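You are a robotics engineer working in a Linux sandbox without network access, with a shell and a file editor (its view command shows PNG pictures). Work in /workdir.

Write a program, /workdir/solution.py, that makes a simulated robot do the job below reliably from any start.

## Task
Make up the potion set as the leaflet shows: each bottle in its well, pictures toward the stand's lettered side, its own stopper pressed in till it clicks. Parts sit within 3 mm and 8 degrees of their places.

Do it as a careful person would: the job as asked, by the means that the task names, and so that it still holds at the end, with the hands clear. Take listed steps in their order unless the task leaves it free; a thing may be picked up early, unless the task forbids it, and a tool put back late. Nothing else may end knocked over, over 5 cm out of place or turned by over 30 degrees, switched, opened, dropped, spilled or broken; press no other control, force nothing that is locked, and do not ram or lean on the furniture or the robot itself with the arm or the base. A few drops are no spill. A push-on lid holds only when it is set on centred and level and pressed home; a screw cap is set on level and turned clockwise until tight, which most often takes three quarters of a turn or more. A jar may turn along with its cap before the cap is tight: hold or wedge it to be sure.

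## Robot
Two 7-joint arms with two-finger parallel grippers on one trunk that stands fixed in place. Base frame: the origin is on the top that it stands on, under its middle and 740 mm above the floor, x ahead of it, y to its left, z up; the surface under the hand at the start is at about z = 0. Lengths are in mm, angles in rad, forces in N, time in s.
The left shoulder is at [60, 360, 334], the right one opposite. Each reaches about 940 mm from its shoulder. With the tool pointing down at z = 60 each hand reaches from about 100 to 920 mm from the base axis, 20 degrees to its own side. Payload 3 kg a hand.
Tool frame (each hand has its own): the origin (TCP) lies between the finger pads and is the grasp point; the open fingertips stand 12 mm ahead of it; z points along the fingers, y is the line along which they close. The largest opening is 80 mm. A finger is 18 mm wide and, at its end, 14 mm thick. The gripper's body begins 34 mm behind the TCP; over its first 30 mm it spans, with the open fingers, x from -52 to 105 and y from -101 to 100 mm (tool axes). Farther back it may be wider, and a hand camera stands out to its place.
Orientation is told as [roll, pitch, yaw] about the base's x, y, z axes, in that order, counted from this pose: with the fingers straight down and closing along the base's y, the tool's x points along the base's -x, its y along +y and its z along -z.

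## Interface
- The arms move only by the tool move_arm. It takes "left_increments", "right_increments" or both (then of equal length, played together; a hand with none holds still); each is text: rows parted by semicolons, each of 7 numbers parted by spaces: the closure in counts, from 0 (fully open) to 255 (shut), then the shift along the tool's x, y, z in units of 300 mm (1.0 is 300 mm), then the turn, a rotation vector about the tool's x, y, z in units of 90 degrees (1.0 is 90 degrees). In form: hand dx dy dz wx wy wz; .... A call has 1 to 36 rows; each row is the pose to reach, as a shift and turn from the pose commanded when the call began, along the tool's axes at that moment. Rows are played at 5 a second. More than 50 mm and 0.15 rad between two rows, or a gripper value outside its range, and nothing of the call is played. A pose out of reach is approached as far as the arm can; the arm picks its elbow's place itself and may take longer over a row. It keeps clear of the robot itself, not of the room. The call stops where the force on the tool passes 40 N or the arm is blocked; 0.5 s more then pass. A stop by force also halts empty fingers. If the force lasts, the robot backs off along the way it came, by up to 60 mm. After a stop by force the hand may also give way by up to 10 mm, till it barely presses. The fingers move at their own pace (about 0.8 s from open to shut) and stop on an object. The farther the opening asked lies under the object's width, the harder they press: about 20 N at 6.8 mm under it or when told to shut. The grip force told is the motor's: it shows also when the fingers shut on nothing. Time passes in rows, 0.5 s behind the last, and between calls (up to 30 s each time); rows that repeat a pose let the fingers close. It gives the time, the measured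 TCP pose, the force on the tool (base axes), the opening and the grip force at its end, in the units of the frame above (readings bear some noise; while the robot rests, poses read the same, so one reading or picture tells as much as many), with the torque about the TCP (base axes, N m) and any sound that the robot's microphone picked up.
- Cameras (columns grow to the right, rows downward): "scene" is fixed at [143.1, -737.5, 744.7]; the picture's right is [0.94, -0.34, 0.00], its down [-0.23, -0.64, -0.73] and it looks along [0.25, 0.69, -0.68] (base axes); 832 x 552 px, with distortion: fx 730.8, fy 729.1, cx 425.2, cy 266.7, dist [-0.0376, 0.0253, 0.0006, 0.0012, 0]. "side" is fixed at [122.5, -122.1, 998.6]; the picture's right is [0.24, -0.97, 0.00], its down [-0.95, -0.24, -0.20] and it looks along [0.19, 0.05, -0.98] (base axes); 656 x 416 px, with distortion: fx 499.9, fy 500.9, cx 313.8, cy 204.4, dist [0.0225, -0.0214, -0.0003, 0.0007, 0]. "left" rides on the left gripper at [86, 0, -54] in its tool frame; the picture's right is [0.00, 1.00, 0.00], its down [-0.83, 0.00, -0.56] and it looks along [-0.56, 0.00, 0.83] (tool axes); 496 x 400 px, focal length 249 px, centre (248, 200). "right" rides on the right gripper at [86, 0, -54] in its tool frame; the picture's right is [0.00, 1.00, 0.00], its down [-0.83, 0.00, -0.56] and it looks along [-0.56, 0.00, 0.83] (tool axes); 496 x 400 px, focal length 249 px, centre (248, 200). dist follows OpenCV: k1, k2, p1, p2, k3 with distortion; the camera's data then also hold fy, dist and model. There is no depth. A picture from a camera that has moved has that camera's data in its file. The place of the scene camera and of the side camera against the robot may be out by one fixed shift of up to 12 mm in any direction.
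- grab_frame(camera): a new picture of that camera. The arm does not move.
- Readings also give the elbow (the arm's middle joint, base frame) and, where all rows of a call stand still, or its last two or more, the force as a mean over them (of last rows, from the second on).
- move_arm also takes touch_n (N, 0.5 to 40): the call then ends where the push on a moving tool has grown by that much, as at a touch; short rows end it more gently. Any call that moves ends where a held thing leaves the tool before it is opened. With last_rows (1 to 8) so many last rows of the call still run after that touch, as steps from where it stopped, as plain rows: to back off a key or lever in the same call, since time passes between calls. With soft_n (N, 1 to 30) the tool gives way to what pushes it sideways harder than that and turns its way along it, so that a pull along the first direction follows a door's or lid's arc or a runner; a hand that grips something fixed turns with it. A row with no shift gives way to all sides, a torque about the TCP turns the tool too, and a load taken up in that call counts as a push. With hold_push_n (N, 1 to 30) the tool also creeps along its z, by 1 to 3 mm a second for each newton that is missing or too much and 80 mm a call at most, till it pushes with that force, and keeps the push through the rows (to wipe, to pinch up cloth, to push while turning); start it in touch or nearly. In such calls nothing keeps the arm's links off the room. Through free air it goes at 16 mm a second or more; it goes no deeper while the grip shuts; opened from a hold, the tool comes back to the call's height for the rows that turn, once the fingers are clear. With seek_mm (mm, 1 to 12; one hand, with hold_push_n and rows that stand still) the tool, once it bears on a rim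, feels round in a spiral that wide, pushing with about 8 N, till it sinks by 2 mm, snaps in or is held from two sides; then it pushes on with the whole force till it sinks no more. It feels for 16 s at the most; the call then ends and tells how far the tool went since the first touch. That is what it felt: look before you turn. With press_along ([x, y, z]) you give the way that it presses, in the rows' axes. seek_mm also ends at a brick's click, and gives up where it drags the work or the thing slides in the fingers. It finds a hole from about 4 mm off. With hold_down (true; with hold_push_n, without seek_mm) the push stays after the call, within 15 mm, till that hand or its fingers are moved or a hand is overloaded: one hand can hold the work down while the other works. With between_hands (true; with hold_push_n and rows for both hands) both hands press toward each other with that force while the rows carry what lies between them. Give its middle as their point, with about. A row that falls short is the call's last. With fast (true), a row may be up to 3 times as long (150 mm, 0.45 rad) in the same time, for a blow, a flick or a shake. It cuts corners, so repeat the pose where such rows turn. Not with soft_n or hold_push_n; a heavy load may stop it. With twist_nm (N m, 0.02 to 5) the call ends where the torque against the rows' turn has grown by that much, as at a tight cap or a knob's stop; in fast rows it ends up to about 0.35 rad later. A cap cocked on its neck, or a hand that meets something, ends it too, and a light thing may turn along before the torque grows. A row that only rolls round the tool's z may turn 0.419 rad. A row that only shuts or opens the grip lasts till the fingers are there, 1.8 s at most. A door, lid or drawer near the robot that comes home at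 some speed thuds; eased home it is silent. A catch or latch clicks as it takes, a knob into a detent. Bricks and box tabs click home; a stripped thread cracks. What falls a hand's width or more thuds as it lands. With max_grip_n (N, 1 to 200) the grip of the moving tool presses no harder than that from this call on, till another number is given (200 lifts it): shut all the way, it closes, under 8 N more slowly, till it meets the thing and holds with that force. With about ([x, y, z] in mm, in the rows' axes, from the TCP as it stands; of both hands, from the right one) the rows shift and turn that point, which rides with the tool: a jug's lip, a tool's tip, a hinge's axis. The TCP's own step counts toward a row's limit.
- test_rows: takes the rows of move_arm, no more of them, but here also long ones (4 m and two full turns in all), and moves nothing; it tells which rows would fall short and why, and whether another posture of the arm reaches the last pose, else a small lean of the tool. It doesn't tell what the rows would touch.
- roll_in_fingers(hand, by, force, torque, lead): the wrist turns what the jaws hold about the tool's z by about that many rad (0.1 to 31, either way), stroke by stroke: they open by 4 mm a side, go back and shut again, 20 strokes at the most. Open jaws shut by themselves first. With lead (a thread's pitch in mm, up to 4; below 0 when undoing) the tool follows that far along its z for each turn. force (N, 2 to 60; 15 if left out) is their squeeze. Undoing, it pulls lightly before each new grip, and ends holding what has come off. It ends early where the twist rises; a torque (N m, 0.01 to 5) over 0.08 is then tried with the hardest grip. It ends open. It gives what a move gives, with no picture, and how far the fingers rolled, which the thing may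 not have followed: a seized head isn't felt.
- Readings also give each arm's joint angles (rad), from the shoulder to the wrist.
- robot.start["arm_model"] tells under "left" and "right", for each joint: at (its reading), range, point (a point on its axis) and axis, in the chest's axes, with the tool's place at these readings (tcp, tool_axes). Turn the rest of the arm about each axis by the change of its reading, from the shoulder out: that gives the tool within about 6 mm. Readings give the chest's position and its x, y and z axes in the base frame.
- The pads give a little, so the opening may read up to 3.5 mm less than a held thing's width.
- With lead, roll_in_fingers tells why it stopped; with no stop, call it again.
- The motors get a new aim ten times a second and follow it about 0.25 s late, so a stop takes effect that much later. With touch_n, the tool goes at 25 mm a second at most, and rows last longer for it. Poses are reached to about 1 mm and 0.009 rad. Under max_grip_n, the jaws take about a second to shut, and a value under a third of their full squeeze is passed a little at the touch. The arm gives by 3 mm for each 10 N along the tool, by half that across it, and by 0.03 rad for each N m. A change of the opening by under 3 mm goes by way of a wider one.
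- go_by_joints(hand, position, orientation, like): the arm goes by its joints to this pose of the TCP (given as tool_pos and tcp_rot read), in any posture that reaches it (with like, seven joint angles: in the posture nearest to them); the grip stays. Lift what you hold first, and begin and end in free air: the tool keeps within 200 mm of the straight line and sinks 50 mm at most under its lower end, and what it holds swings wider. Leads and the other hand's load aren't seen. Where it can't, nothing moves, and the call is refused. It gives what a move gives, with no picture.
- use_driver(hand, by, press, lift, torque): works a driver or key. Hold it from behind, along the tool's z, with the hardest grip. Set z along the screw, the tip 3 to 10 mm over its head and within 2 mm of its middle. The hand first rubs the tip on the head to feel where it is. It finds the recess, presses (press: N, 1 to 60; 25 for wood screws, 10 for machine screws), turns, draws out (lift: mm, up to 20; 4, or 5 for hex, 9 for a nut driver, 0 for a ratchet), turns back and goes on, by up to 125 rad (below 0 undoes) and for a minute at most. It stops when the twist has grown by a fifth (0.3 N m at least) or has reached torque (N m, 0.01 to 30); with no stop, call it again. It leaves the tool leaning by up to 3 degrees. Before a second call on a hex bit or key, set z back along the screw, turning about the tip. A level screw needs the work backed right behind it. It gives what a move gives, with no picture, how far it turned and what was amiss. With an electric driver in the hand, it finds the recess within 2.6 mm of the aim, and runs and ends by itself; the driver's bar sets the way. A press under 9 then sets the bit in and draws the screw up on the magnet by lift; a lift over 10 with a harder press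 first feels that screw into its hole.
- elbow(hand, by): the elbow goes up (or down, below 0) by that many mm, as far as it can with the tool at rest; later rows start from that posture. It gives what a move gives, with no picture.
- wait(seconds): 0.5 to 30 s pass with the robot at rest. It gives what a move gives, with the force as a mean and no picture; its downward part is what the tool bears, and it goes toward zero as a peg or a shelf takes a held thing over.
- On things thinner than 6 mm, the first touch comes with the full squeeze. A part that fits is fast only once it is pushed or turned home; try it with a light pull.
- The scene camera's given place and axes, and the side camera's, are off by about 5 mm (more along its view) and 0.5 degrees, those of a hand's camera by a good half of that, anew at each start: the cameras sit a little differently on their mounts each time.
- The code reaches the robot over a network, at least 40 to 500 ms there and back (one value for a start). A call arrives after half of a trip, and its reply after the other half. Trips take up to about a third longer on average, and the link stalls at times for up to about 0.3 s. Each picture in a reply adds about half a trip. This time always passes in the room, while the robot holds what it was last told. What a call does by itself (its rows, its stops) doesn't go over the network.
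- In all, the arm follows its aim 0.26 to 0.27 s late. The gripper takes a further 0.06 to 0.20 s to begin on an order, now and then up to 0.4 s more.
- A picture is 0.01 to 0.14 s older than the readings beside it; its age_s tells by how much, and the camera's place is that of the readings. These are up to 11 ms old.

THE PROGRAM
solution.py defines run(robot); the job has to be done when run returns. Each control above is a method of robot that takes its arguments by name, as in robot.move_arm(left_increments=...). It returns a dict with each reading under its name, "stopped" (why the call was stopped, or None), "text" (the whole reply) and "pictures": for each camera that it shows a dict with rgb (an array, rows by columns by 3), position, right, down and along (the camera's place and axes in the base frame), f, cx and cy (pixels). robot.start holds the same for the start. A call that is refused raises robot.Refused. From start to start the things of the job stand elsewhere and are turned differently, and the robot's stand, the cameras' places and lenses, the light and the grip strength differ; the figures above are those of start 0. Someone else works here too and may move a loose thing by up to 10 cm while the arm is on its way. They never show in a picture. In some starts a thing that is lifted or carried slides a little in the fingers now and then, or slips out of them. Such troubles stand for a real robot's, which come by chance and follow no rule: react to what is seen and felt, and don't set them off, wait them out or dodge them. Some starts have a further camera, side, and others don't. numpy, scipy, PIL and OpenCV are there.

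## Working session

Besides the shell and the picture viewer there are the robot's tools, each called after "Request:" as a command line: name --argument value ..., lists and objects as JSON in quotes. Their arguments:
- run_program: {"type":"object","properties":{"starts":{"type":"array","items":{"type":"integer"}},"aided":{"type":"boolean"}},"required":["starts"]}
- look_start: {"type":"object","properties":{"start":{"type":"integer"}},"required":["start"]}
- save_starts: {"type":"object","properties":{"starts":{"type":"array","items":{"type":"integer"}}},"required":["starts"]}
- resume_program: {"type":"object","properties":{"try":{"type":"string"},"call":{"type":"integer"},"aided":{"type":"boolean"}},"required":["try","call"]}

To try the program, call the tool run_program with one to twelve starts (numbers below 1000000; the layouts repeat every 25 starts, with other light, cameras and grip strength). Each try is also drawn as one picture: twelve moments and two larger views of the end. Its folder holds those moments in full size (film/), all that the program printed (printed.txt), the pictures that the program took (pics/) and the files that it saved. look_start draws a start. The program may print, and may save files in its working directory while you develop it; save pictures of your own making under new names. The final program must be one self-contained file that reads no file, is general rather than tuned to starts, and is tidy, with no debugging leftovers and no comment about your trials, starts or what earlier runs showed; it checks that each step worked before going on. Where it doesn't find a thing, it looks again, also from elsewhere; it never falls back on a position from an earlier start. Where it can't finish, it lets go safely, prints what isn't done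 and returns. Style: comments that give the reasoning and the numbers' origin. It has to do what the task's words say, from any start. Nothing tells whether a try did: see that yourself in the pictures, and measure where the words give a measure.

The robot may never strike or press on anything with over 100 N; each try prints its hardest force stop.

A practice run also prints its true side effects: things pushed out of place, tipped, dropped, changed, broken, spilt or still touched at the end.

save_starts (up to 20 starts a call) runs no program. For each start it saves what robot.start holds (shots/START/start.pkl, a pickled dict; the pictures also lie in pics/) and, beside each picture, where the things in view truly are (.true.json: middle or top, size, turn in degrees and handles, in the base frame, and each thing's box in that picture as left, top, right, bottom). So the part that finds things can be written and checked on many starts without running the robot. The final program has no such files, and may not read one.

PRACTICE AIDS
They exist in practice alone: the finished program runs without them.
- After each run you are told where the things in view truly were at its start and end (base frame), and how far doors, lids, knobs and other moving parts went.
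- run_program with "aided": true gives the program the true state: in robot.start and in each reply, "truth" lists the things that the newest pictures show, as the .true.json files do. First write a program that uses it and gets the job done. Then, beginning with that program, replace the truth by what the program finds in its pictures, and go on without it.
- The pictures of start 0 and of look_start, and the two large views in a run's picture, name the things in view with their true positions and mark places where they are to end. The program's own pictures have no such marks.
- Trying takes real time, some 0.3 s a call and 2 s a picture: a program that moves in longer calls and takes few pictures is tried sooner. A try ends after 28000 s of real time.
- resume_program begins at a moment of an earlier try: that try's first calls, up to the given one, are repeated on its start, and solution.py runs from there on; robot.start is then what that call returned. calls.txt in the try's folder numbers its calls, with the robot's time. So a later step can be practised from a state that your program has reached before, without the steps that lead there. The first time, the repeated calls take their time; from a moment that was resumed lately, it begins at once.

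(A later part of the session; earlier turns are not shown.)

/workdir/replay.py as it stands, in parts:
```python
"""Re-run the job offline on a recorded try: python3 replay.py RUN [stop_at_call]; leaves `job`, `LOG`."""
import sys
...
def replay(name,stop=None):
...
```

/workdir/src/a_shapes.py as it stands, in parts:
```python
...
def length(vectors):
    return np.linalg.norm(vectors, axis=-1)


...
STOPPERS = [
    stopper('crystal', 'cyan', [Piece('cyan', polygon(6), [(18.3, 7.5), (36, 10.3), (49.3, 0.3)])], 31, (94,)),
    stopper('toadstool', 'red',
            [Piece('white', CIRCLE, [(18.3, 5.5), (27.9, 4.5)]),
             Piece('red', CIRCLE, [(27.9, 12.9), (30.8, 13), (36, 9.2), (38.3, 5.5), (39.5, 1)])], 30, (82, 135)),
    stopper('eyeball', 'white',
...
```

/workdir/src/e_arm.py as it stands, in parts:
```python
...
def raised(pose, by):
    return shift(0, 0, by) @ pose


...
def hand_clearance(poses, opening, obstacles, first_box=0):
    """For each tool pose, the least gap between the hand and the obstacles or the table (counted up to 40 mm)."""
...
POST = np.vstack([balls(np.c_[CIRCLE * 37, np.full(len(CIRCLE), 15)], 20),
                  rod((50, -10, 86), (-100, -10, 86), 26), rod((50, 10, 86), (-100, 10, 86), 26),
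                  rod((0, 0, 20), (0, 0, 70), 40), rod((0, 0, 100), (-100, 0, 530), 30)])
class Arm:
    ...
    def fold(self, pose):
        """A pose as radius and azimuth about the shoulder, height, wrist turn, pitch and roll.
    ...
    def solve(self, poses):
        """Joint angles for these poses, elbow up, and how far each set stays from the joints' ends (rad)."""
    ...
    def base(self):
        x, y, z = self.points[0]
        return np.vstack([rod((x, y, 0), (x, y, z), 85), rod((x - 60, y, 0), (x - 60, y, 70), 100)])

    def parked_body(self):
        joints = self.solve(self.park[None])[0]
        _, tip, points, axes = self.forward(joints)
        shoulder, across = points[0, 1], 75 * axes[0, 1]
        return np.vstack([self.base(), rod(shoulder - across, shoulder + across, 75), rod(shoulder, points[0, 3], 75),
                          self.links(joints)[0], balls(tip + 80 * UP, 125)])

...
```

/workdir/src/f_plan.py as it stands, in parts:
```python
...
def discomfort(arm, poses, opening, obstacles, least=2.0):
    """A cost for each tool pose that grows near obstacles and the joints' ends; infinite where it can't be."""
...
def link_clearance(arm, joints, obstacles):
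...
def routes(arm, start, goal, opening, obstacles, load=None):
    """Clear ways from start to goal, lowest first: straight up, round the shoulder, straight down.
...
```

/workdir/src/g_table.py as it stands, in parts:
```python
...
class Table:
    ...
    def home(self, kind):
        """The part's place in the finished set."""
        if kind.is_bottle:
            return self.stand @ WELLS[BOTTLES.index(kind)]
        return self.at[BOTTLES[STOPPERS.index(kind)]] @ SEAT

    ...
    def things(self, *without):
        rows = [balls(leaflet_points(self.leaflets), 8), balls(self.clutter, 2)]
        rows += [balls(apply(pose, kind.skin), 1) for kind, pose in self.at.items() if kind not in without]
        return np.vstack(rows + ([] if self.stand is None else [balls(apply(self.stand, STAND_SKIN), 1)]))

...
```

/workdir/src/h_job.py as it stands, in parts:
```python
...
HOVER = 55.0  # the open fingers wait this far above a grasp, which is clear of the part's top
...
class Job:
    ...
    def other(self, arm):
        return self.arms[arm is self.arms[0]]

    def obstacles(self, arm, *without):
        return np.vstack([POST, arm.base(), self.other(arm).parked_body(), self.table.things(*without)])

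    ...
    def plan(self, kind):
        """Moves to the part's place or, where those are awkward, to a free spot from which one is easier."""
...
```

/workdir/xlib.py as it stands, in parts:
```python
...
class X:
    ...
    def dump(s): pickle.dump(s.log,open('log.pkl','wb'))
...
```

View /workdir/start0/pics/000_scene.png

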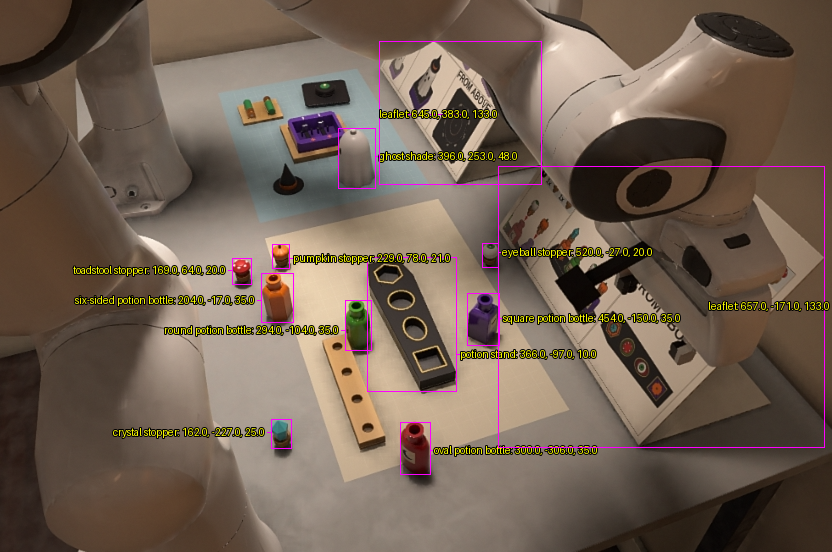

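```bash
cd /workdir; cat > t21.py <<'E'
exec(open('replay.py').read())
f=replay('013',175)
k=STOPPERS[0]; tb=job.table
print(tb.at[k])
pickle.dump(1,open('/tmp/x','wb'))
G=job.grasps[k]; print(len(G), sorted({(g.width,g.height,round(g.cost,1)) for g in G}))
T=tb.at[k]@np.array([g.tool for g in G]); w=30
down=T[:,2,2]<-.25
for a in job.arms:
    o=job.other(a); j,sp=a.solve(T[down])
    parts={'post':POST,'base':a.base(),'other':o.parked_body(),'things':tb.things(k),'none':np.array([[9999,0,0,1.]])}
    print(a.side,'reach',(sp>.06).sum(),{n:((hand_clearance(T[down],w,O)>2).sum(),(link_clearance(a,j,O)>2).sum()) for n,O in parts.items()})
    c=discomfort(a,T,w,job.obstacles(a,k)); print(np.isfinite(c).sum(), np.sort(c)[:5])
    H=tb.home(k)@np.array([g.tool for g in G]); c=discomfort(a,H,w,job.obstacles(a,k)); print('home',np.isfinite(c).sum(), np.sort(c)[:5])
P=job.plan(k); print(len(P), [(m.arm.side,round(m.cost,1),m.final) for m in P[:10]])
E
timeout 500 python3 t21.py; sed -n '/^\[175\]/,/^\[177\]/p' runs/013_start0/trace.txt | cut -c1-300; sed -n 170,180p runs/013_start0/calls.txt
```

```text
Setback: there is no way to take the crystal stopper.
[[   1.     -0.07   -0.    162.66]
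 [   0.07    1.     -0.   -226.64]
 [   0.      0.      1.     -0.  ]
 [   0.      0.      0.      1.  ]]
1032 [(20, 14, 0.0), (20, 14, 0.1), (20, 14, 0.2), (20, 14, 0.4), (20, 14, 0.8), (20, 14, 0.9), (20, 14, 1.0), (20, 14, 1.3), (20, 14, 1.5), (20, 14, 1.8), (20, 14, 1.9), (20, 14, 2.3), (20, 14, 2.4), (20, 14, 2.8), (20, 14, 3.3), (20, 14, 3.8), (20, 14, 4.0), (20, 14, 4.5), (20, 14, 5.2), (20, 14, 5.4), (20, 14, 5.7), (20, 14, 5.9), (20, 14, 7.1), (20, 14, 7.4), (20, 14, 7.6), (20, 14, 7.9), (20, 14, 9.0), (20, 14, 9.5), (20, 14, 10.1), (20, 14, 10.6), (20, 14, 11.1), (20, 14, 11.6), (20, 14, 13.2), (20, 14, 13.4), (20, 14, 13.7), (20, 14, 13.9), (20, 14, 16.7), (20, 14, 17.2), (20, 14, 20.7), (20, 14, 21.2), (20, 14, 25.0), (20, 14, 25.5), (21, 14, 0.0), (21, 14, 0.1), (21, 14, 0.2), (21, 14, 0.4), (21, 14, 0.8), (21, 14, 0.9), (21, 14, 1.0), (21, 14, 1.3), (21, 14, 1.5), (21, 14, 1.8), (21, 14, 1.9), (21, 14, 2.3), (21, 14, 2.4), (21, 14, 2.8), (21, 14, 3.3), (21, 14, 3.8), (21, 14, 4.0), (21, 14, 4.5), (21, 14, 5.2), (21, 14, 5.4), (21, 14, 5.7), (21, 14, 5.9), (21, 14, 7.1), (21, 14, 7.4), (21, 14, 7.6), (21, 14, 7.9), (21, 14, 9.0), (21, 14, 9.5), (21, 14, 10.1), (21, 14, 10.6), (21, 14, 11.1), (21, 14, 11.6), (21, 14, 13.2), (21, 14, 13.4), (21, 14, 13.7), (21, 14, 13.9), (21, 14, 16.7), (21, 14, 17.2), (21, 14, 20.7), (21, 14, 21.2), (21, 14, 25.0), (21, 14, 25.5)]
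left reach 451 {'post': (np.int64(312), np.int64(496)), 'base': (np.int64(312), np.int64(554)), 'other': (np.int64(90), np.int64(390)), 'things': (np.int64(312), np.int64(526)), 'none': (np.int64(312), np.int64(554))}
66 [0.17 0.17 0.18 0.24 0.25]
home 407 [2.35 2.35 2.35 2.35 2.35]
right reach 196 {'post': (np.int64(312), np.int64(540)), 'base': (np.int64(91), np.int64(286)), 'other': (np.int64(312), np.int64(544)), 'things': (np.int64(312), np.int64(516)), 'none': (np.int64(312), np.int64(544))}
38 [2.02 2.04 2.1  2.16 2.35]
home 415 [2.35 2.35 2.35 2.35 2.35]
519 [('left', np.float64(2.7), True), ('left', np.float64(2.8), True), ('left', np.float64(2.8), True), ('left', np.float64(2.9), True), ('left', np.float64(2.9), True), ('left', np.float64(3.0), True), ('left', np.float64(3.0), True), ('left', np.float64(3.0), True), ('left', np.float64(3.0), True), ('left', np.float64(3.1), True)]
[175] look left tool [ 366.37 -182.35  103.93] cam-reading [-0.33  0.55 -0.07]
[175] fit_part square bottle [ 366.78 -180.49    3.93] yaw -89.6 tilt 0.3 support 0.92
[175] likeness 0.70
[175] SETBACK there is no way to take the crystal stopper
[175] >> back_off
[176]   move left 2 {} t 317.9 [366.2, -182.6, 130.2] [-0.007, 0.175, -1.562] F [0.2, 0.3, 1.0] w 31.5 0.1 elb 558 j3 -0.218 
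[176] slide to [ 366.7 -182.9  130. ] miss [-0.5  0.3  0.2]
[176] >> survey
[178]   move left 20 {} t 323.0 [386.0, 270.2, 326.7] [0.004, -0.007, 0.002] F [-0.7, -0.2, 0.5] w 79.8 0.1 elb 619 j3 -0.426 
[179] look left tool [386.16 270.7  327.08] cam-reading [0.16 0.5  0.38]
[181]   move left 9 {} t 326.3 [385.7, 68.7, 327.2] [-0.002, 0.008, -0.005] F [-0.8, -0.1, -0.2] w 79.8 0.0 elb 661 j3 -0.251 
[182] look left tool [385.76  69.5  327.3 ] cam-reading [0.06 0.8  0.1 ]
[184]   move left 8 {} t 329.5 [301.8, 30.5, 247.0] [0.0, 0.597, 0.007] F [0.4, 0.2, -0.4] w 79.8 0.1 elb 653 j3 -0.305 
[185] look left tool [301.24  31.5  246.65] cam-reading [-0.56  1.   -0.35]
[187]   move left 9 {} t 332.8 [300.9, 231.3, 245.8] [-0.002, 0.597, -0.002] F [-0.1, -0.2, 0.1] w 79.8 0.1 elb 652 j3 -0.487 
[188] look left tool [300.7  231.96 245.88] cam-reading [-0.2   0.66  0.08]
[190]   move left 13 {} t 336.9 [381.1, 408.5, 370.5] [0.003, 0.003, -1.204] F [-0.2, 0.3, 0.2] w 79.8 0.1 elb 550 j3 -0.714 
[192]   move right 9 {} t 339.9 [386.1, -329.6, 325.8] [0.003, 0.004, 0.004] F [-0.1, -0.3, 0.8] w 80.1 0.0 elb 627 j3 0.161 
[193] look right tool [ 386.45 -328.81  325.66] cam-reading [ 0.35  0.79 -0.14]
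[195]   move right 9 {} t 343.2 [387.4, -129.8, 326.5] [0.0, -0.003, -0.005] F [-0.3, 0.0, 0.1] w 80.1 0.1 elb 645 j3 0.492 
[196] look right tool [ 387.93 -129.38  326.77] cam-reading [0.53 0.42 0.27]
[198]   move right 8 {} t 346.3 [300.8, -100.4, 246.8] [-0.002, 0.597, 0.0] F [0.1, -1.0, -0.5] w 80.1 0.0 elb 657 j3 0.494 
[199] look right tool [ 301.7  -100.01  246.78] cam-reading [ 0.9   0.39 -0.02]
[201]   move right 9 {} t 349.6 [300.9, -299.4, 246.8] [0.003, 0.604, 0.002] F [0.6, 0.0, -0.5] w 80.1 0.0 elb 656 j3 0.248 
[202] look right tool [ 301.42 -299.09  246.58] cam-reading [ 0.52  0.31 -0.22]
[202] fit_stand 8 views [366.47 -96.73   0.  ] yaw -89.6 tilt 0.0 agree 0 share 0.00
[202] search_part crystal stopper [ 161.77 -226.31   -0.  ] yaw 6.1 tilt 0.0 score 0.42
[202] search_part toadstool stopper [168.58  65.09  -0.  ] yaw -0.0 tilt 0.0 score 0.45
[202] search_part eyeball stopper [520.35 -26.52  -0.  ] yaw -0.0 tilt 0.0 score 0.30
[202] search_part pumpkin stopper [229.15  78.89  -0.  ] yaw -0.0 tilt 0.0 score 0.61
[204]   move right 10 {} t 363.0 [289.4, -460.7, 370.0] [-0.004, 0.004, 0.8] F [0.7, -0.4, 0.1] w 80.1 0.1 elb 554 j3 -0.248 
[204] SETBACK there is no way to take the crystal stopper
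[204] >> back_off
[205]   move left 1 {} t 371.6 [381.1, 408.3, 370.4] [0.003, 0.003, -1.202] F [0.2, 0.6, -1.3] w 31.2 0.1 elb 550 j3 -0.712 
[205] slide to [381.1 408.5 370.5] miss [ 0.  -0.2 -0.1]
[205] >> survey
[207]   move left 12 {} t 375.1 [385.9, 270.4, 327.2] [-0.002, 0.008, 0.0] F [0.9, 0.4, 0.2] w 80.2 0.0 elb 623 j3 -0.401 
[208] look left tool [385.77 271.02 327.42] cam-reading [-0.13  0.62  0.22]
[210]   move left 9 {} t 378.5 [386.1, 69.8, 326.2] [-0.004, 0.0, 0.0] F [0.8, 0.5, 0.2] w 80.2 0.1 elb 660 j3 -0.192 
[211] look left tool [386.11  70.26 326.22] cam-reading [0.01 0.46 0.02]
[213]   move left 8 {} t 381.6 [301.2, 29.7, 246.0] [0.0, 0.593, 0.0] F [0.4, 0.4, -0.5] w 80.2 0.1 elb 653 j3 -0.237 
[214] look left tool [301.35  30.57 245.84] cam-reading [ 0.15  0.87 -0.16]
[216]   move left 9 {} t 384.9 [301.0, 230.6, 247.9] [0.009, 0.599, 0.005] F [-0.2, -0.5, -0.4] w 80.2 0.0 elb 650 j3 -0.431 
[217] look left tool [301.   230.94 247.59] cam-reading [-0.    0.34 -0.31]
[219]   move left 13 {} t 389.1 [380.9, 410.3, 368.7] [-0.005, 0.002, -1.203] F [0.8, 0.2, 0.6] w 80.2 0.1 elb 559 j3 -0.693 
[221]   move right 9 {} t 392.0 [387.3, -329.1, 327.5] [0.002, 0.002, -0.004] F [0.0, 0.0, -0.2] w 80.1 0.0 elb 627 j3 0.162 
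[222] look right tool [ 388.05 -328.5   327.06] cam-reading [ 0.75  0.6  -0.44]
[224]   move right 8 {} t 395.1 [385.4, -130.6, 326.0] [0.002, -0.007, 0.004] F [0.0, -0.3, 1.2] w 80.1 0.2 elb 643 j3 0.504 
[225] look right tool [ 385.78 -130.14  325.92] cam-reading [ 0.38  0.46 -0.08]
[227]   move right 8 {} t 398.3 [300.4, -99.9, 246.7] [0.0, 0.602, -0.002] F [0.1, -0.6, -0.4] w 80.1 0.2 elb 655 j3 0.51 
[228] look right tool [301.24 -99.5  246.38] cam-reading [ 0.84  0.4  -0.32]
[230]   move right 9 {} t 401.6 [300.9, -300.2, 247.2] [0.0, 0.602, -0.003] F [-0.4, -1.2, 0.4] w 80.1 0.1 elb 655 j3 0.264 
[231] look right tool [ 301.74 -299.7   246.98] cam-reading [ 0.84  0.5  -0.22]
[231] fit_stand 8 views [367.11 -96.88   0.  ] yaw -89.9 tilt 0.0 agree 0 share 0.00
[231] search_part crystal stopper [ 162.15 -226.46   -0.  ] yaw 7.2 tilt 0.0 score 0.41
[231] search_part toadstool stopper [169.05  64.8   -0.  ] yaw -0.0 tilt 0.0 score 0.42
[231] search_part eyeball stopper [520.37 -26.54  -0.  ] yaw -0.0 tilt 0.0 score 0.31
[231] search_part pumpkin stopper [229.61  78.6   -0.  ] yaw 0.0 tilt 0.0 score 0.60
[233]   move right 10 {} t 414.2 [290.1, -459.6, 370.3] [-0.003, 0.0, 0.803] F [0.4, 0.7, -0.8] w 80.1 0.1 elb 556 j3 -0.239 
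[233] SETBACK there is no way to take the crystal stopper
[233] >> back_off
[234]   move left 1 {} t 422.5 [379.9, 410.5, 368.6] [-0.005, 0.002, -1.201] F [-0.1, 0.6, -0.6] w 31.3 0.1 elb 560 j3 -0.691 
[234] slide to [380.9 410.3 368.7] miss [-1.   0.2 -0.1]
[234] >> survey
[236]   move left 12 {} t 426.0 [386.7, 269.2, 326.5] [0.0, 0.0, 0.0] F [0.3, 0.8, 0.0] w 79.4 0.1 elb 627 j3 -0.347 
[237] look left tool [386.4  270.26 326.7 ] cam-reading [-0.3   1.06  0.2 ]
[239]   move left 9 {} t 429.4 [386.9, 70.1, 326.7] [0.0, 0.0, -0.002] F [-0.2, -0.1, 0.1] w 79.4 0.0 elb 661 j3 -0.124 
[240] look left tool [386.88  71.04 326.66] cam-reading [-0.02  0.94 -0.04]
[242]   move left 8 {} t 432.5 [300.9, 29.9, 247.4] [-0.005, 0.594, -0.002] F [-0.4, -0.2, -0.3] w 79.4 0.1 elb 652 j3 -0.166 
[243] look left tool [301.02  30.58 247.47] cam-reading [0.12 0.68 0.07]
[245]   move left 9 {} t 435.8 [299.9, 229.8, 247.1] [-0.002, 0.601, 0.0] F [-0.2, 0.0, -0.4] w 79.4 0.1 elb 655 j3 -0.382 
[246] look left tool [299.95 230.37 247.12] cam-reading [0.05 0.57 0.02]
[248]   move left 13 {} t 439.9 [380.4, 410.2, 370.7] [0.0, 0.0, -1.2] F [0.7, 0.0, 0.0] w 79.4 0.0 elb 565 j3 -0.665 
[250]   move right 9 {} t 442.9 [387.0, -329.2, 326.0] [-0.002, 0.002, 0.002] F [0.2, 0.5, 0.4] w 80.1 0.0 elb 627 j3 0.176 
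[251] look right tool [ 387.28 -329.02  326.  ] cam-reading [0.28 0.18 0.  ]
[253]   move right 8 {} t 446.0 [385.6, -130.6, 327.4] [0.004, 0.0, 0.0] F [0.3, -0.5, 0.7] w 80.1 0.1 elb 646 j3 0.517 
[254] look right tool [ 386.29 -129.98  327.38] cam-reading [ 0.69  0.62 -0.02]
[256]   move right 8 {} t 449.1 [301.0, -100.0, 246.7] [-0.003, 0.599, 0.0] F [-0.1, -0.4, 0.6] w 80.1 0.0 elb 659 j3 0.527 
[257] look right tool [302.03 -99.59 246.45] cam-reading [ 1.03  0.41 -0.25]
[259]   move right 9 {} t 452.4 [301.1, -300.5, 246.4] [0.005, 0.597, 0.002] F [-0.4, 0.2, -0.9] w 80.1 0.1 elb 655 j3 0.276 
[260] look right tool [ 301.84 -299.97  246.15] cam-reading [ 0.74  0.53 -0.25]
[260] fit_stand 8 views [367.07 -96.88   0.  ] yaw -89.9 tilt 0.0 agree 0 share 0.00
[260] search_part crystal stopper [ 162.14 -226.4    -0.  ] yaw 6.2 tilt 0.0 score 0.43
[260] search_part toadstool stopper [169.12  64.78  -0.  ] yaw -0.0 tilt 0.0 score 0.44
[260] search_part eyeball stopper [520.31 -26.29  -0.  ] yaw -0.0 tilt 0.0 score 0.31
[260] search_part pumpkin stopper [229.61  78.69  -0.  ] yaw -0.0 tilt 0.0 score 0.63
[262]   move right 10 {} t 464.8 [289.8, -458.7, 369.8] [0.0, 0.007, 0.803] F [-0.3, 0.1, -0.3] w 80.1 0.0 elb 559 j3 -0.227 
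[262] SETBACK there is no way to take the crystal stopper
[262] >> back_off
[263]   move left 1 {} t 473.2 [380.6, 410.0, 370.5] [0.0, 0.002, -1.2] F [0.1, 0.0, -0.8] w 31.2 0.1 elb 564 j3 -0.665 
[263] slide to [380.4 410.2 370.7] miss [ 0.2 -0.2 -0.2]
[263] >> survey
[265]   move left 12 {} t 476.7 [386.3, 269.9, 325.6] [0.0, 0.004, 0.002] F [-0.2, -0.4, -0.5] w 79.9 0.0 elb 626 j3 -0.312 
[266] look left tool [386.21 270.48 326.2 ] cam-reading [-0.09  0.58  0.6 ]
[268]   move left 9 {} t 480.0 [386.2, 69.3, 326.2] [0.0, 0.004, 0.002] F [1.0, -0.1, 0.0] w 79.9 0.1 elb 660 j3 -0.061 
[269] look left tool [385.82  70.05 326.31] cam-reading [-0.38  0.75  0.11]
[271]   move left 8 {} t 483.1 [301.4, 30.8, 246.3] [0.0, 0.597, -0.005] F [0.3, -0.7, -0.3] w 79.9 0.0 elb 653 j3 -0.096 
[272] look left tool [301.06  31.47 246.3 ] cam-reading [-0.34  0.67  0.  ]
[274]   move left 9 {} t 486.4 [299.6, 230.2, 247.3] [0.0, 0.597, -0.003] F [0.8, -0.3, 0.5] w 79.9 0.0 elb 658 j3 -0.325 
[275] look left tool [299.47 231.18 247.31] cam-reading [-0.13  0.98  0.01]
[277]   move left 13 {} t 490.6 [379.8, 410.5, 369.9] [-0.003, 0.005, -1.195] F [-0.5, -0.1, 0.4] w 79.9 0.0 elb 575 j3 -0.632 
[279]   move right 9 {} t 493.5 [387.3, -330.4, 327.0] [0.0, 0.0, -0.002] F [0.0, -0.5, 0.0] w 80.1 0.0 elb 625 j3 0.185 
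[280] look right tool [ 387.66 -329.79  326.84] cam-reading [ 0.36  0.61 -0.16]
[282]   move right 9 {} t 496.8 [386.5, -130.1, 326.3] [0.0, 0.0, -0.002] F [0.6, 0.2, 0.4] w 80.1 0.0 elb 643 j3 0.532 
[283] look right tool [ 386.96 -129.68  326.23] cam-reading [ 0.46  0.42 -0.07]
[285]   move right 8 {} t 499.9 [300.8, -100.5, 247.2] [0.002, 0.602, -0.002] F [-0.6, -1.1, 0.2] w 80.1 0.1 elb 658 j3 0.539 
[286] look right tool [301.57 -99.75 247.09] cam-reading [ 0.77  0.75 -0.11]
[288]   move right 9 {} t 503.3 [301.3, -299.0, 246.8] [0.002, 0.601, -0.002] F [0.2, -0.3, -0.6] w 80.1 0.1 elb 655 j3 0.295 
[289] look right tool [ 302.4  -298.65  246.6 ] cam-reading [ 1.1   0.35 -0.2 ]
[289] fit_stand 8 views [367.19 -96.71   0.  ] yaw -89.9 tilt 0.0 agree 0 share 0.00
[289] search_part crystal stopper [ 161.99 -226.48   -0.  ] yaw 6.3 tilt 0.0 score 0.41
[289] search_part toadstool stopper [168.84  64.91  -0.  ] yaw 0.0 tilt 0.0 score 0.43
[289] search_part eyeball stopper [520.29 -26.42  -0.  ] yaw -0.0 tilt 0.0 score 0.29
[289] search_part pumpkin stopper [229.29  78.73  -0.  ] yaw 0.0 tilt 0.0 score 0.63
[291]   move right 10 {} t 515.9 [290.7, -459.8, 369.9] [-0.009, -0.002, 0.805] F [0.4, 0.4, 0.4] w 80.1 0.0 elb 557 j3 -0.222 
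[291] SETBACK there is no way to take the crystal stopper
[291] >> back_off
[292]   move left 1 {} t 524.7 [379.8, 410.4, 369.7] [0.003, 0.0, -1.194] F [1.1, 0.2, 1.2] w 30.7 0.1 elb 572 j3 -0.63 
[292] slide to [379.8 410.5 369.9] miss [ 0.  -0.1 -0.2]
[292] >> survey
[294]   move left 12 {} t 528.2 [385.6, 269.8, 326.2] [0.004, 0.005, -0.002] F [0.3, -0.3, 0.6] w 79.3 0.1 elb 631 j3 -0.246 
[295] look left tool [385.3  270.56 326.31] cam-reading [-0.3   0.76  0.11]
[297]   move left 9 {} t 531.5 [387.3, 70.1, 327.5] [-0.002, 0.0, 0.0] F [-0.8, -0.1, -0.4] w 79.3 0.1 elb 659 j3 -0.012 
[298] look left tool [386.96  70.49 327.83] cam-reading [-0.34  0.39  0.33]
[300]   move left 8 {} t 534.6 [300.8, 29.8, 246.2] [-0.007, 0.595, -0.005] F [0.7, -0.3, 0.1] w 79.3 0.0 elb 655 j3 -0.042 
[301] look left tool [300.92  30.53 246.38] cam-reading [0.12 0.73 0.18]
[303]   move left 9 {} t 537.9 [299.8, 230.4, 247.9] [0.0, 0.598, 0.002] F [-0.6, -0.3, -1.1] w 79.3 0.0 elb 655 j3 -0.258 
[304] look left tool [299.39 230.99 247.88] cam-reading [-0.41  0.59 -0.02]
[306]   move left 13 {} t 542.1 [381.0, 409.9, 369.8] [-0.004, 0.005, -1.201] F [0.4, -0.6, 0.5] w 79.3 0.0 elb 579 j3 -0.599 
[308]   move right 9 {} t 545.0 [386.0, -330.9, 326.6] [0.005, 0.002, 0.0] F [0.3, -0.3, 0.0] w 80.1 0.1 elb 626 j3 0.192 
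[309] look right tool [ 386.69 -330.31  326.42] cam-reading [ 0.69  0.59 -0.18]
[311]   move right 9 {} t 548.3 [385.7, -129.8, 325.5] [0.0, 0.004, -0.002] F [-0.1, 0.5, 0.8] w 80.1 0.2 elb 643 j3 0.545 
[312] look right tool [ 386.01 -129.42  325.2 ] cam-reading [ 0.31  0.38 -0.3 ]
[314]   move right 8 {} t 551.5 [302.0, -100.6, 247.5] [0.0, 0.6, 0.003] F [0.0, 0.2, -0.1] w 80.1 0.1 elb 658 j3 0.555 
[315] look right tool [302.86 -99.93 247.47] cam-reading [ 0.86  0.67 -0.03]
[317]   move right 9 {} t 554.8 [299.5, -299.8, 247.2] [0.002, 0.599, 0.003] F [0.3, -0.5, 0.2] w 80.1 0.1 elb 652 j3 0.305 
[318] look right tool [ 300.18 -299.25  247.28] cam-reading [0.68 0.55 0.08]
[318] fit_stand 8 views [367.03 -96.73   0.  ] yaw -89.9 tilt 0.0 agree 0 share 0.00
[318] search_part crystal stopper [ 162.06 -226.35   -0.  ] yaw 4.8 tilt 0.0 score 0.42
[318] search_part toadstool stopper [168.81  65.07  -0.  ] yaw -0.0 tilt 0.0 score 0.43
[318] search_part eyeball stopper [520.21 -26.53  -0.  ] yaw -0.0 tilt 0.0 score 0.30
[318] search_part pumpkin stopper [229.46  78.86  -0.  ] yaw 0.0 tilt 0.0 score 0.61
[320]   move right 10 {} t 568.4 [290.0, -459.5, 370.0] [-0.003, 0.0, 0.801] F [-0.2, -0.4, 0.1] w 80.1 0.0 elb 555 j3 -0.218 
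[320] SETBACK there is no way to take the crystal stopper
[320] >> back_off
[321]   move left 1 {} t 578.9 [380.9, 409.9, 369.7] [-0.004, 0.007, -1.201] F [-0.7, 0.9, -0.2] w 30.7 0.0 elb 579 j3 -0.597 
[321] slide to [381.  409.9 369.8] miss [-0.1  0.  -0.1]
[321] >> survey
[323]   move left 12 {} t 582.4 [386.1, 269.2, 326.8] [-0.004, 0.002, 0.004] F [-0.1, 0.6, -0.7] w 79.9 0.0 elb 630 j3 -0.197 
[324] look left tool [385.73 269.79 327.19] cam-reading [-0.37  0.59  0.39]
[326]   move left 9 {} t 585.8 [385.6, 69.9, 326.2] [0.002, 0.002, -0.005] F [-0.3, -0.7, 0.8] w 79.9 0.1 elb 659 j3 0.051 
[327] look left tool [385.4   70.74 326.35] cam-reading [-0.2   0.84  0.15]
[329]   move left 8 {} t 588.9 [301.9, 30.3, 246.0] [-0.004, 0.593, -0.004] F [-0.7, 0.0, -1.0] w 79.9 0.1 elb 653 j3 0.023 
[330] look left tool [301.98  31.14 246.25] cam-reading [0.08 0.84 0.25]
[332]   move left 9 {} t 592.2 [299.9, 228.7, 247.7] [0.0, 0.599, 0.003] F [-0.8, 0.2, 0.1] w 79.9 0.0 elb 655 j3 -0.194 
[333] look left tool [300.11 229.66 247.44] cam-reading [ 0.21  0.96 -0.26]
[335]   move left 13 {} t 596.3 [380.9, 410.1, 370.3] [0.0, 0.007, -1.201] F [-0.2, 0.0, 0.1] w 79.9 0.2 elb 588 j3 -0.55 
[337]   move right 9 {} t 599.3 [386.3, -330.4, 325.7] [-0.002, 0.002, -0.002] F [0.4, -0.3, -0.2] w 80.1 0.0 elb 627 j3 0.22 
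[338] look right tool [ 386.99 -330.07  325.52] cam-reading [ 0.69  0.33 -0.18]
[340]   move right 9 {} t 602.6 [386.5, -129.7, 326.4] [-0.002, 0.002, -0.002] F [1.0, 0.0, -0.3] w 80.1 0.2 elb 646 j3 0.548 
[341] look right tool [ 387.11 -129.34  326.35] cam-reading [ 0.61  0.36 -0.05]
[343]   move right 8 {} t 605.8 [301.0, -100.0, 246.9] [0.005, 0.598, 0.002] F [-0.2, -0.7, 0.3] w 80.1 0.0 elb 659 j3 0.555 
[344] look right tool [301.5  -99.64 246.83] cam-reading [ 0.5   0.36 -0.07]
[346]   move right 9 {} t 609.1 [301.3, -299.9, 247.0] [0.0, 0.6, -0.002] F [-0.6, -0.1, 0.6] w 80.1 0.1 elb 653 j3 0.312 
[347] look right tool [ 301.84 -299.63  247.16] cam-reading [0.54 0.27 0.16]
[347] fit_stand 8 views [366.99 -96.81   0.  ] yaw -90.0 tilt 0.0 agree 0 share 0.00
[347] search_part crystal stopper [ 162.13 -226.31   -0.  ] yaw 4.9 tilt 0.0 score 0.41
[347] search_part toadstool stopper [168.88  65.05  -0.  ] yaw -0.0 tilt 0.0 score 0.41
[347] search_part eyeball stopper [520.4  -26.62  -0.  ] yaw -0.0 tilt 0.0 score 0.31
[347] search_part pumpkin stopper [229.44  79.05  -0.  ] yaw 0.0 tilt 0.0 score 0.61
[349]   move right 10 {} t 622.5 [290.6, -459.8, 370.1] [-0.002, 0.0, 0.805] F [-0.5, -0.2, 0.0] w 80.1 0.1 elb 561 j3 -0.202 
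[349] SETBACK there is no way to take the crystal stopper
[349] >> back_off
[350]   move left 1 {} t 631.3 [380.9, 410.1, 370.2] [0.0, 0.009, -1.199] F [-0.7, 0.1, 0.1] w 30.8 0.1 elb 588 j3 -0.55 
[350] slide to [380.9 410.1 370.3] miss [ 0.   0.  -0.1]
[350] >> survey
[352]   move left 12 {} t 635.0 [385.8, 270.1, 326.8] [-0.004, -0.004, 0.0] F [0.2, -1.0, -0.1] w 80.0 0.0 elb 635 j3 -0.141 
[353] look left tool [385.5  270.61 326.92] cam-reading [-0.3   0.51  0.12]
[355]   move left 9 {} t 638.3 [385.5, 69.7, 326.1] [-0.003, 0.007, 0.002] F [-0.5, 0.0, 0.7] w 80.0 0.1 elb 663 j3 0.11 
[356] look left tool [385.18  70.53 326.34] cam-reading [-0.32  0.83  0.24]
[358]   move left 8 {} t 641.4 [302.3, 31.3, 247.7] [-0.002, 0.595, -0.005] F [0.8, 0.4, 0.2] w 80.0 0.1 elb 653 j3 0.087 
[359] look left tool [302.62  31.92 247.58] cam-reading [ 0.32  0.62 -0.12]
[361]   move left 9 {} t 644.7 [299.9, 229.7, 246.2] [0.005, 0.599, 0.002] F [0.5, -0.6, 0.3] w 80.0 0.1 elb 657 j3 -0.133 
[362] look left tool [299.98 230.45 246.28] cam-reading [0.08 0.75 0.08]
[364]   move left 13 {} t 648.9 [378.9, 409.5, 370.2] [-0.003, -0.002, -1.199] F [-0.3, -0.5, -0.6] w 80.0 0.0 elb 592 j3 -0.517 
[366]   move right 9 {} t 651.8 [386.7, -330.9, 326.3] [0.005, 0.003, 0.0] F [0.3, -0.2, 0.0] w 80.1 0.0 elb 625 j3 0.218 
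[367] look right tool [ 387.3  -330.85  326.28] cam-reading [ 0.6   0.05 -0.02]
[369]   move right 9 {} t 655.1 [386.0, -129.6, 324.5] [0.0, 0.0, -0.002] F [0.0, -0.6, 0.0] w 80.1 0.1 elb 641 j3 0.576 
[370] look right tool [ 386.44 -129.33  324.41] cam-reading [ 0.44  0.27 -0.09]
[372]   move right 8 {} t 658.3 [301.8, -100.3, 247.6] [-0.006, 0.593, 0.0] F [0.1, 0.2, 0.0] w 80.1 0.1 elb 658 j3 0.593 
[373] look right tool [302.53 -99.88 247.53] cam-reading [ 0.73  0.42 -0.07]
[375]   move right 9 {} t 661.6 [300.4, -300.1, 246.2] [-0.002, 0.604, -0.002] F [0.5, -0.4, -0.2] w 80.1 0.1 elb 652 j3 0.337 
[376] look right tool [ 301.12 -299.58  246.18] cam-reading [ 0.72  0.52 -0.02]
[376] fit_stand 8 views [367.13 -96.71   0.  ] yaw -89.9 tilt 0.0 agree 0 share 0.00
[376] search_part crystal stopper [ 162.15 -226.42   -0.  ] yaw 4.6 tilt 0.0 score 0.43
[376] search_part toadstool stopper [168.8   64.93  -0.  ] yaw -0.0 tilt 0.0 score 0.43
[376] search_part eyeball stopper [520.35 -26.6   -0.  ] yaw -0.0 tilt 0.0 score 0.31
[376] search_part pumpkin stopper [229.4   78.72  -0.  ] yaw 0.0 tilt 0.0 score 0.62
[378]   move right 10 {} t 674.4 [289.4, -459.4, 369.7] [0.003, -0.004, 0.799] F [-0.2, 0.1, 0.0] w 80.1 0.0 elb 559 j3 -0.204 
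[378] SETBACK there is no way to take the crystal stopper
[378] >> back_off
[379]   move left 1 {} t 683.0 [378.9, 409.4, 370.1] [-0.003, -0.002, -1.197] F [-0.2, -0.2, -0.3] w 31.5 0.1 elb 592 j3 -0.515 
[379] slide to [378.9 409.5 370.2] miss [ 0.  -0.1 -0.1]
[381]   move left 4 {} t 685.0 [380.5, 410.8, 370.2] [0.002, 0.005, -1.197] F [0.0, 0.5, 1.0] w 31.5 0.1 elb 590 j3 -0.515 
170 299.4 s grab_frame
171 300.7 s move_arm
172 304.5 s move_arm
173 306.1 s move_arm
174 308.1 s move_arm
175 308.4 s grab_frame
176 317.9 s move_arm
177 318.2 s test_rows
178 323.0 s move_arm
179 323.3 s grab_frame
180 323.7 s test_rows
```

```bash
cd /workdir; cat > t21.py <<'E'
exec(open('replay.py').read())
f=replay('013',175)
k=STOPPERS[0]; tb=job.table
P=job.plan(k); tried=[]
for m in P:
    arm,take,give=m.arm,tb.at[k]@m.grasp.tool,m.goal@m.grasp.tool
    ends=np.r_[arm.fold(take)[3:5], arm.fold(give)[3:5], 9*arm.sign]
    if any(length(ends-o)<.4 for o in tried): continue
    tried.append(ends)
    goal=raised(take,HOVER); obs=job.obstacles(arm)
    o=job.other(arm)
    parts={'post':POST,'base':arm.base(),'other':o.parked_body(),'things':tb.things()}
    print(arm.side,round(m.cost,1),arm.fold(take),len(list(islice(routes(arm,arm.pose,goal,31,obs),1))),[{n:round(hand_clearance([raised(take,z)],31,O)[0]) for n,O in parts.items() if n in('other','base')} for z in (0,55,100,130,200)])
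    if len(tried)>16: break
E
timeout 500 python3 t21.py
```

```text
Setback: there is no way to take the crystal stopper.
left 2.7 [594.87  -1.4   21.88  -1.15  -0.17  -0.  ] 0 [{'base': 26, 'other': 25}, {'base': 40, 'other': 15}, {'base': 40, 'other': -1}, {'base': 40, 'other': -18}, {'base': 40, 'other': -29}]
left 2.8 [594.87  -1.4   21.88  -1.15  -0.17  -0.  ] 0 [{'base': 26, 'other': 25}, {'base': 40, 'other': 15}, {'base': 40, 'other': -1}, {'base': 40, 'other': -18}, {'base': 40, 'other': -29}]
left 2.9 [594.32  -1.4   21.88  -0.62  -0.17   0.  ] 0 [{'base': 26, 'other': 26}, {'base': 40, 'other': 9}, {'base': 40, 'other': -6}, {'base': 40, 'other': -24}, {'base': 40, 'other': -35}]
left 3.0 [594.32  -1.4   21.88  -0.62  -0.17   0.  ] 0 [{'base': 26, 'other': 26}, {'base': 40, 'other': 9}, {'base': 40, 'other': -6}, {'base': 40, 'other': -24}, {'base': 40, 'other': -35}]
left 3.0 [594.87  -1.4   21.88  -1.15  -0.17  -0.  ] 0 [{'base': 26, 'other': 25}, {'base': 40, 'other': 15}, {'base': 40, 'other': -1}, {'base': 40, 'other': -18}, {'base': 40, 'other': -29}]
left 3.1 [594.87  -1.4   21.88  -1.15  -0.17  -0.  ] 0 [{'base': 26, 'other': 25}, {'base': 40, 'other': 15}, {'base': 40, 'other': -1}, {'base': 40, 'other': -18}, {'base': 40, 'other': -29}]
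left 3.2 [592.72  -1.4   21.52  -0.1   -0.35   0.  ] 0 [{'base': 20, 'other': 20}, {'base': 40, 'other': 21}, {'base': 40, 'other': -9}, {'base': 40, 'other': -26}, {'base': 40, 'other': -40}]
left 3.2 [592.72  -1.4   21.52  -0.1   -0.35   0.  ] 0 [{'base': 20, 'other': 20}, {'base': 40, 'other': 21}, {'base': 40, 'other': -9}, {'base': 40, 'other': -26}, {'base': 40, 'other': -40}]
left 3.2 [594.32  -1.4   21.88  -0.62  -0.17   0.  ] 0 [{'base': 26, 'other': 26}, {'base': 40, 'other': 9}, {'base': 40, 'other': -6}, {'base': 40, 'other': -24}, {'base': 40, 'other': -35}]
left 3.3 [594.32  -1.4   21.88  -0.62  -0.17   0.  ] 0 [{'base': 26, 'other': 26}, {'base': 40, 'other': 9}, {'base': 40, 'other': -6}, {'base': 40, 'other': -24}, {'base': 40, 'other': -35}]
left 3.4 [594.87  -1.4   21.88  -1.15  -0.17  -0.  ] 0 [{'base': 26, 'other': 25}, {'base': 40, 'other': 15}, {'base': 40, 'other': -1}, {'base': 40, 'other': -18}, {'base': 40, 'other': -29}]
left 3.5 [592.72  -1.4   21.52  -0.1   -0.35   0.  ] 0 [{'base': 20, 'other': 20}, {'base': 40, 'other': 21}, {'base': 40, 'other': -9}, {'base': 40, 'other': -26}, {'base': 40, 'other': -40}]
left 3.6 [592.72  -1.4   21.52  -3.24   0.35  -0.  ] 0 [{'base': 24, 'other': 20}, {'base': 40, 'other': 21}, {'base': 40, 'other': -9}, {'base': 40, 'other': -26}, {'base': 40, 'other': -40}]
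left 3.6 [592.88  -1.4   21.52  -0.36  -0.35   0.  ] 0 [{'base': 20, 'other': 20}, {'base': 40, 'other': 37}, {'base': 40, 'other': 4}, {'base': 40, 'other': -9}, {'base': 40, 'other': -24}]
left 3.8 [595.72  -1.39  21.52   1.47   0.35   0.  ] 0 [{'base': 24, 'other': 17}, {'base': 40, 'other': 15}, {'base': 40, 'other': 3}, {'base': 40, 'other': -10}, {'base': 40, 'other': -31}]
left 3.8 [595.72  -1.39  21.52   1.47   0.35   0.  ] 0 [{'base': 24, 'other': 17}, {'base': 40, 'other': 15}, {'base': 40, 'other': 3}, {'base': 40, 'other': -10}, {'base': 40, 'other': -31}]
left 3.8 [592.72  -1.4   21.52  -0.1   -0.35   0.  ] 0 [{'base': 20, 'other': 20}, {'base': 40, 'other': 21}, {'base': 40, 'other': -9}, {'base': 40, 'other': -26}, {'base': 40, 'other': -40}]
```

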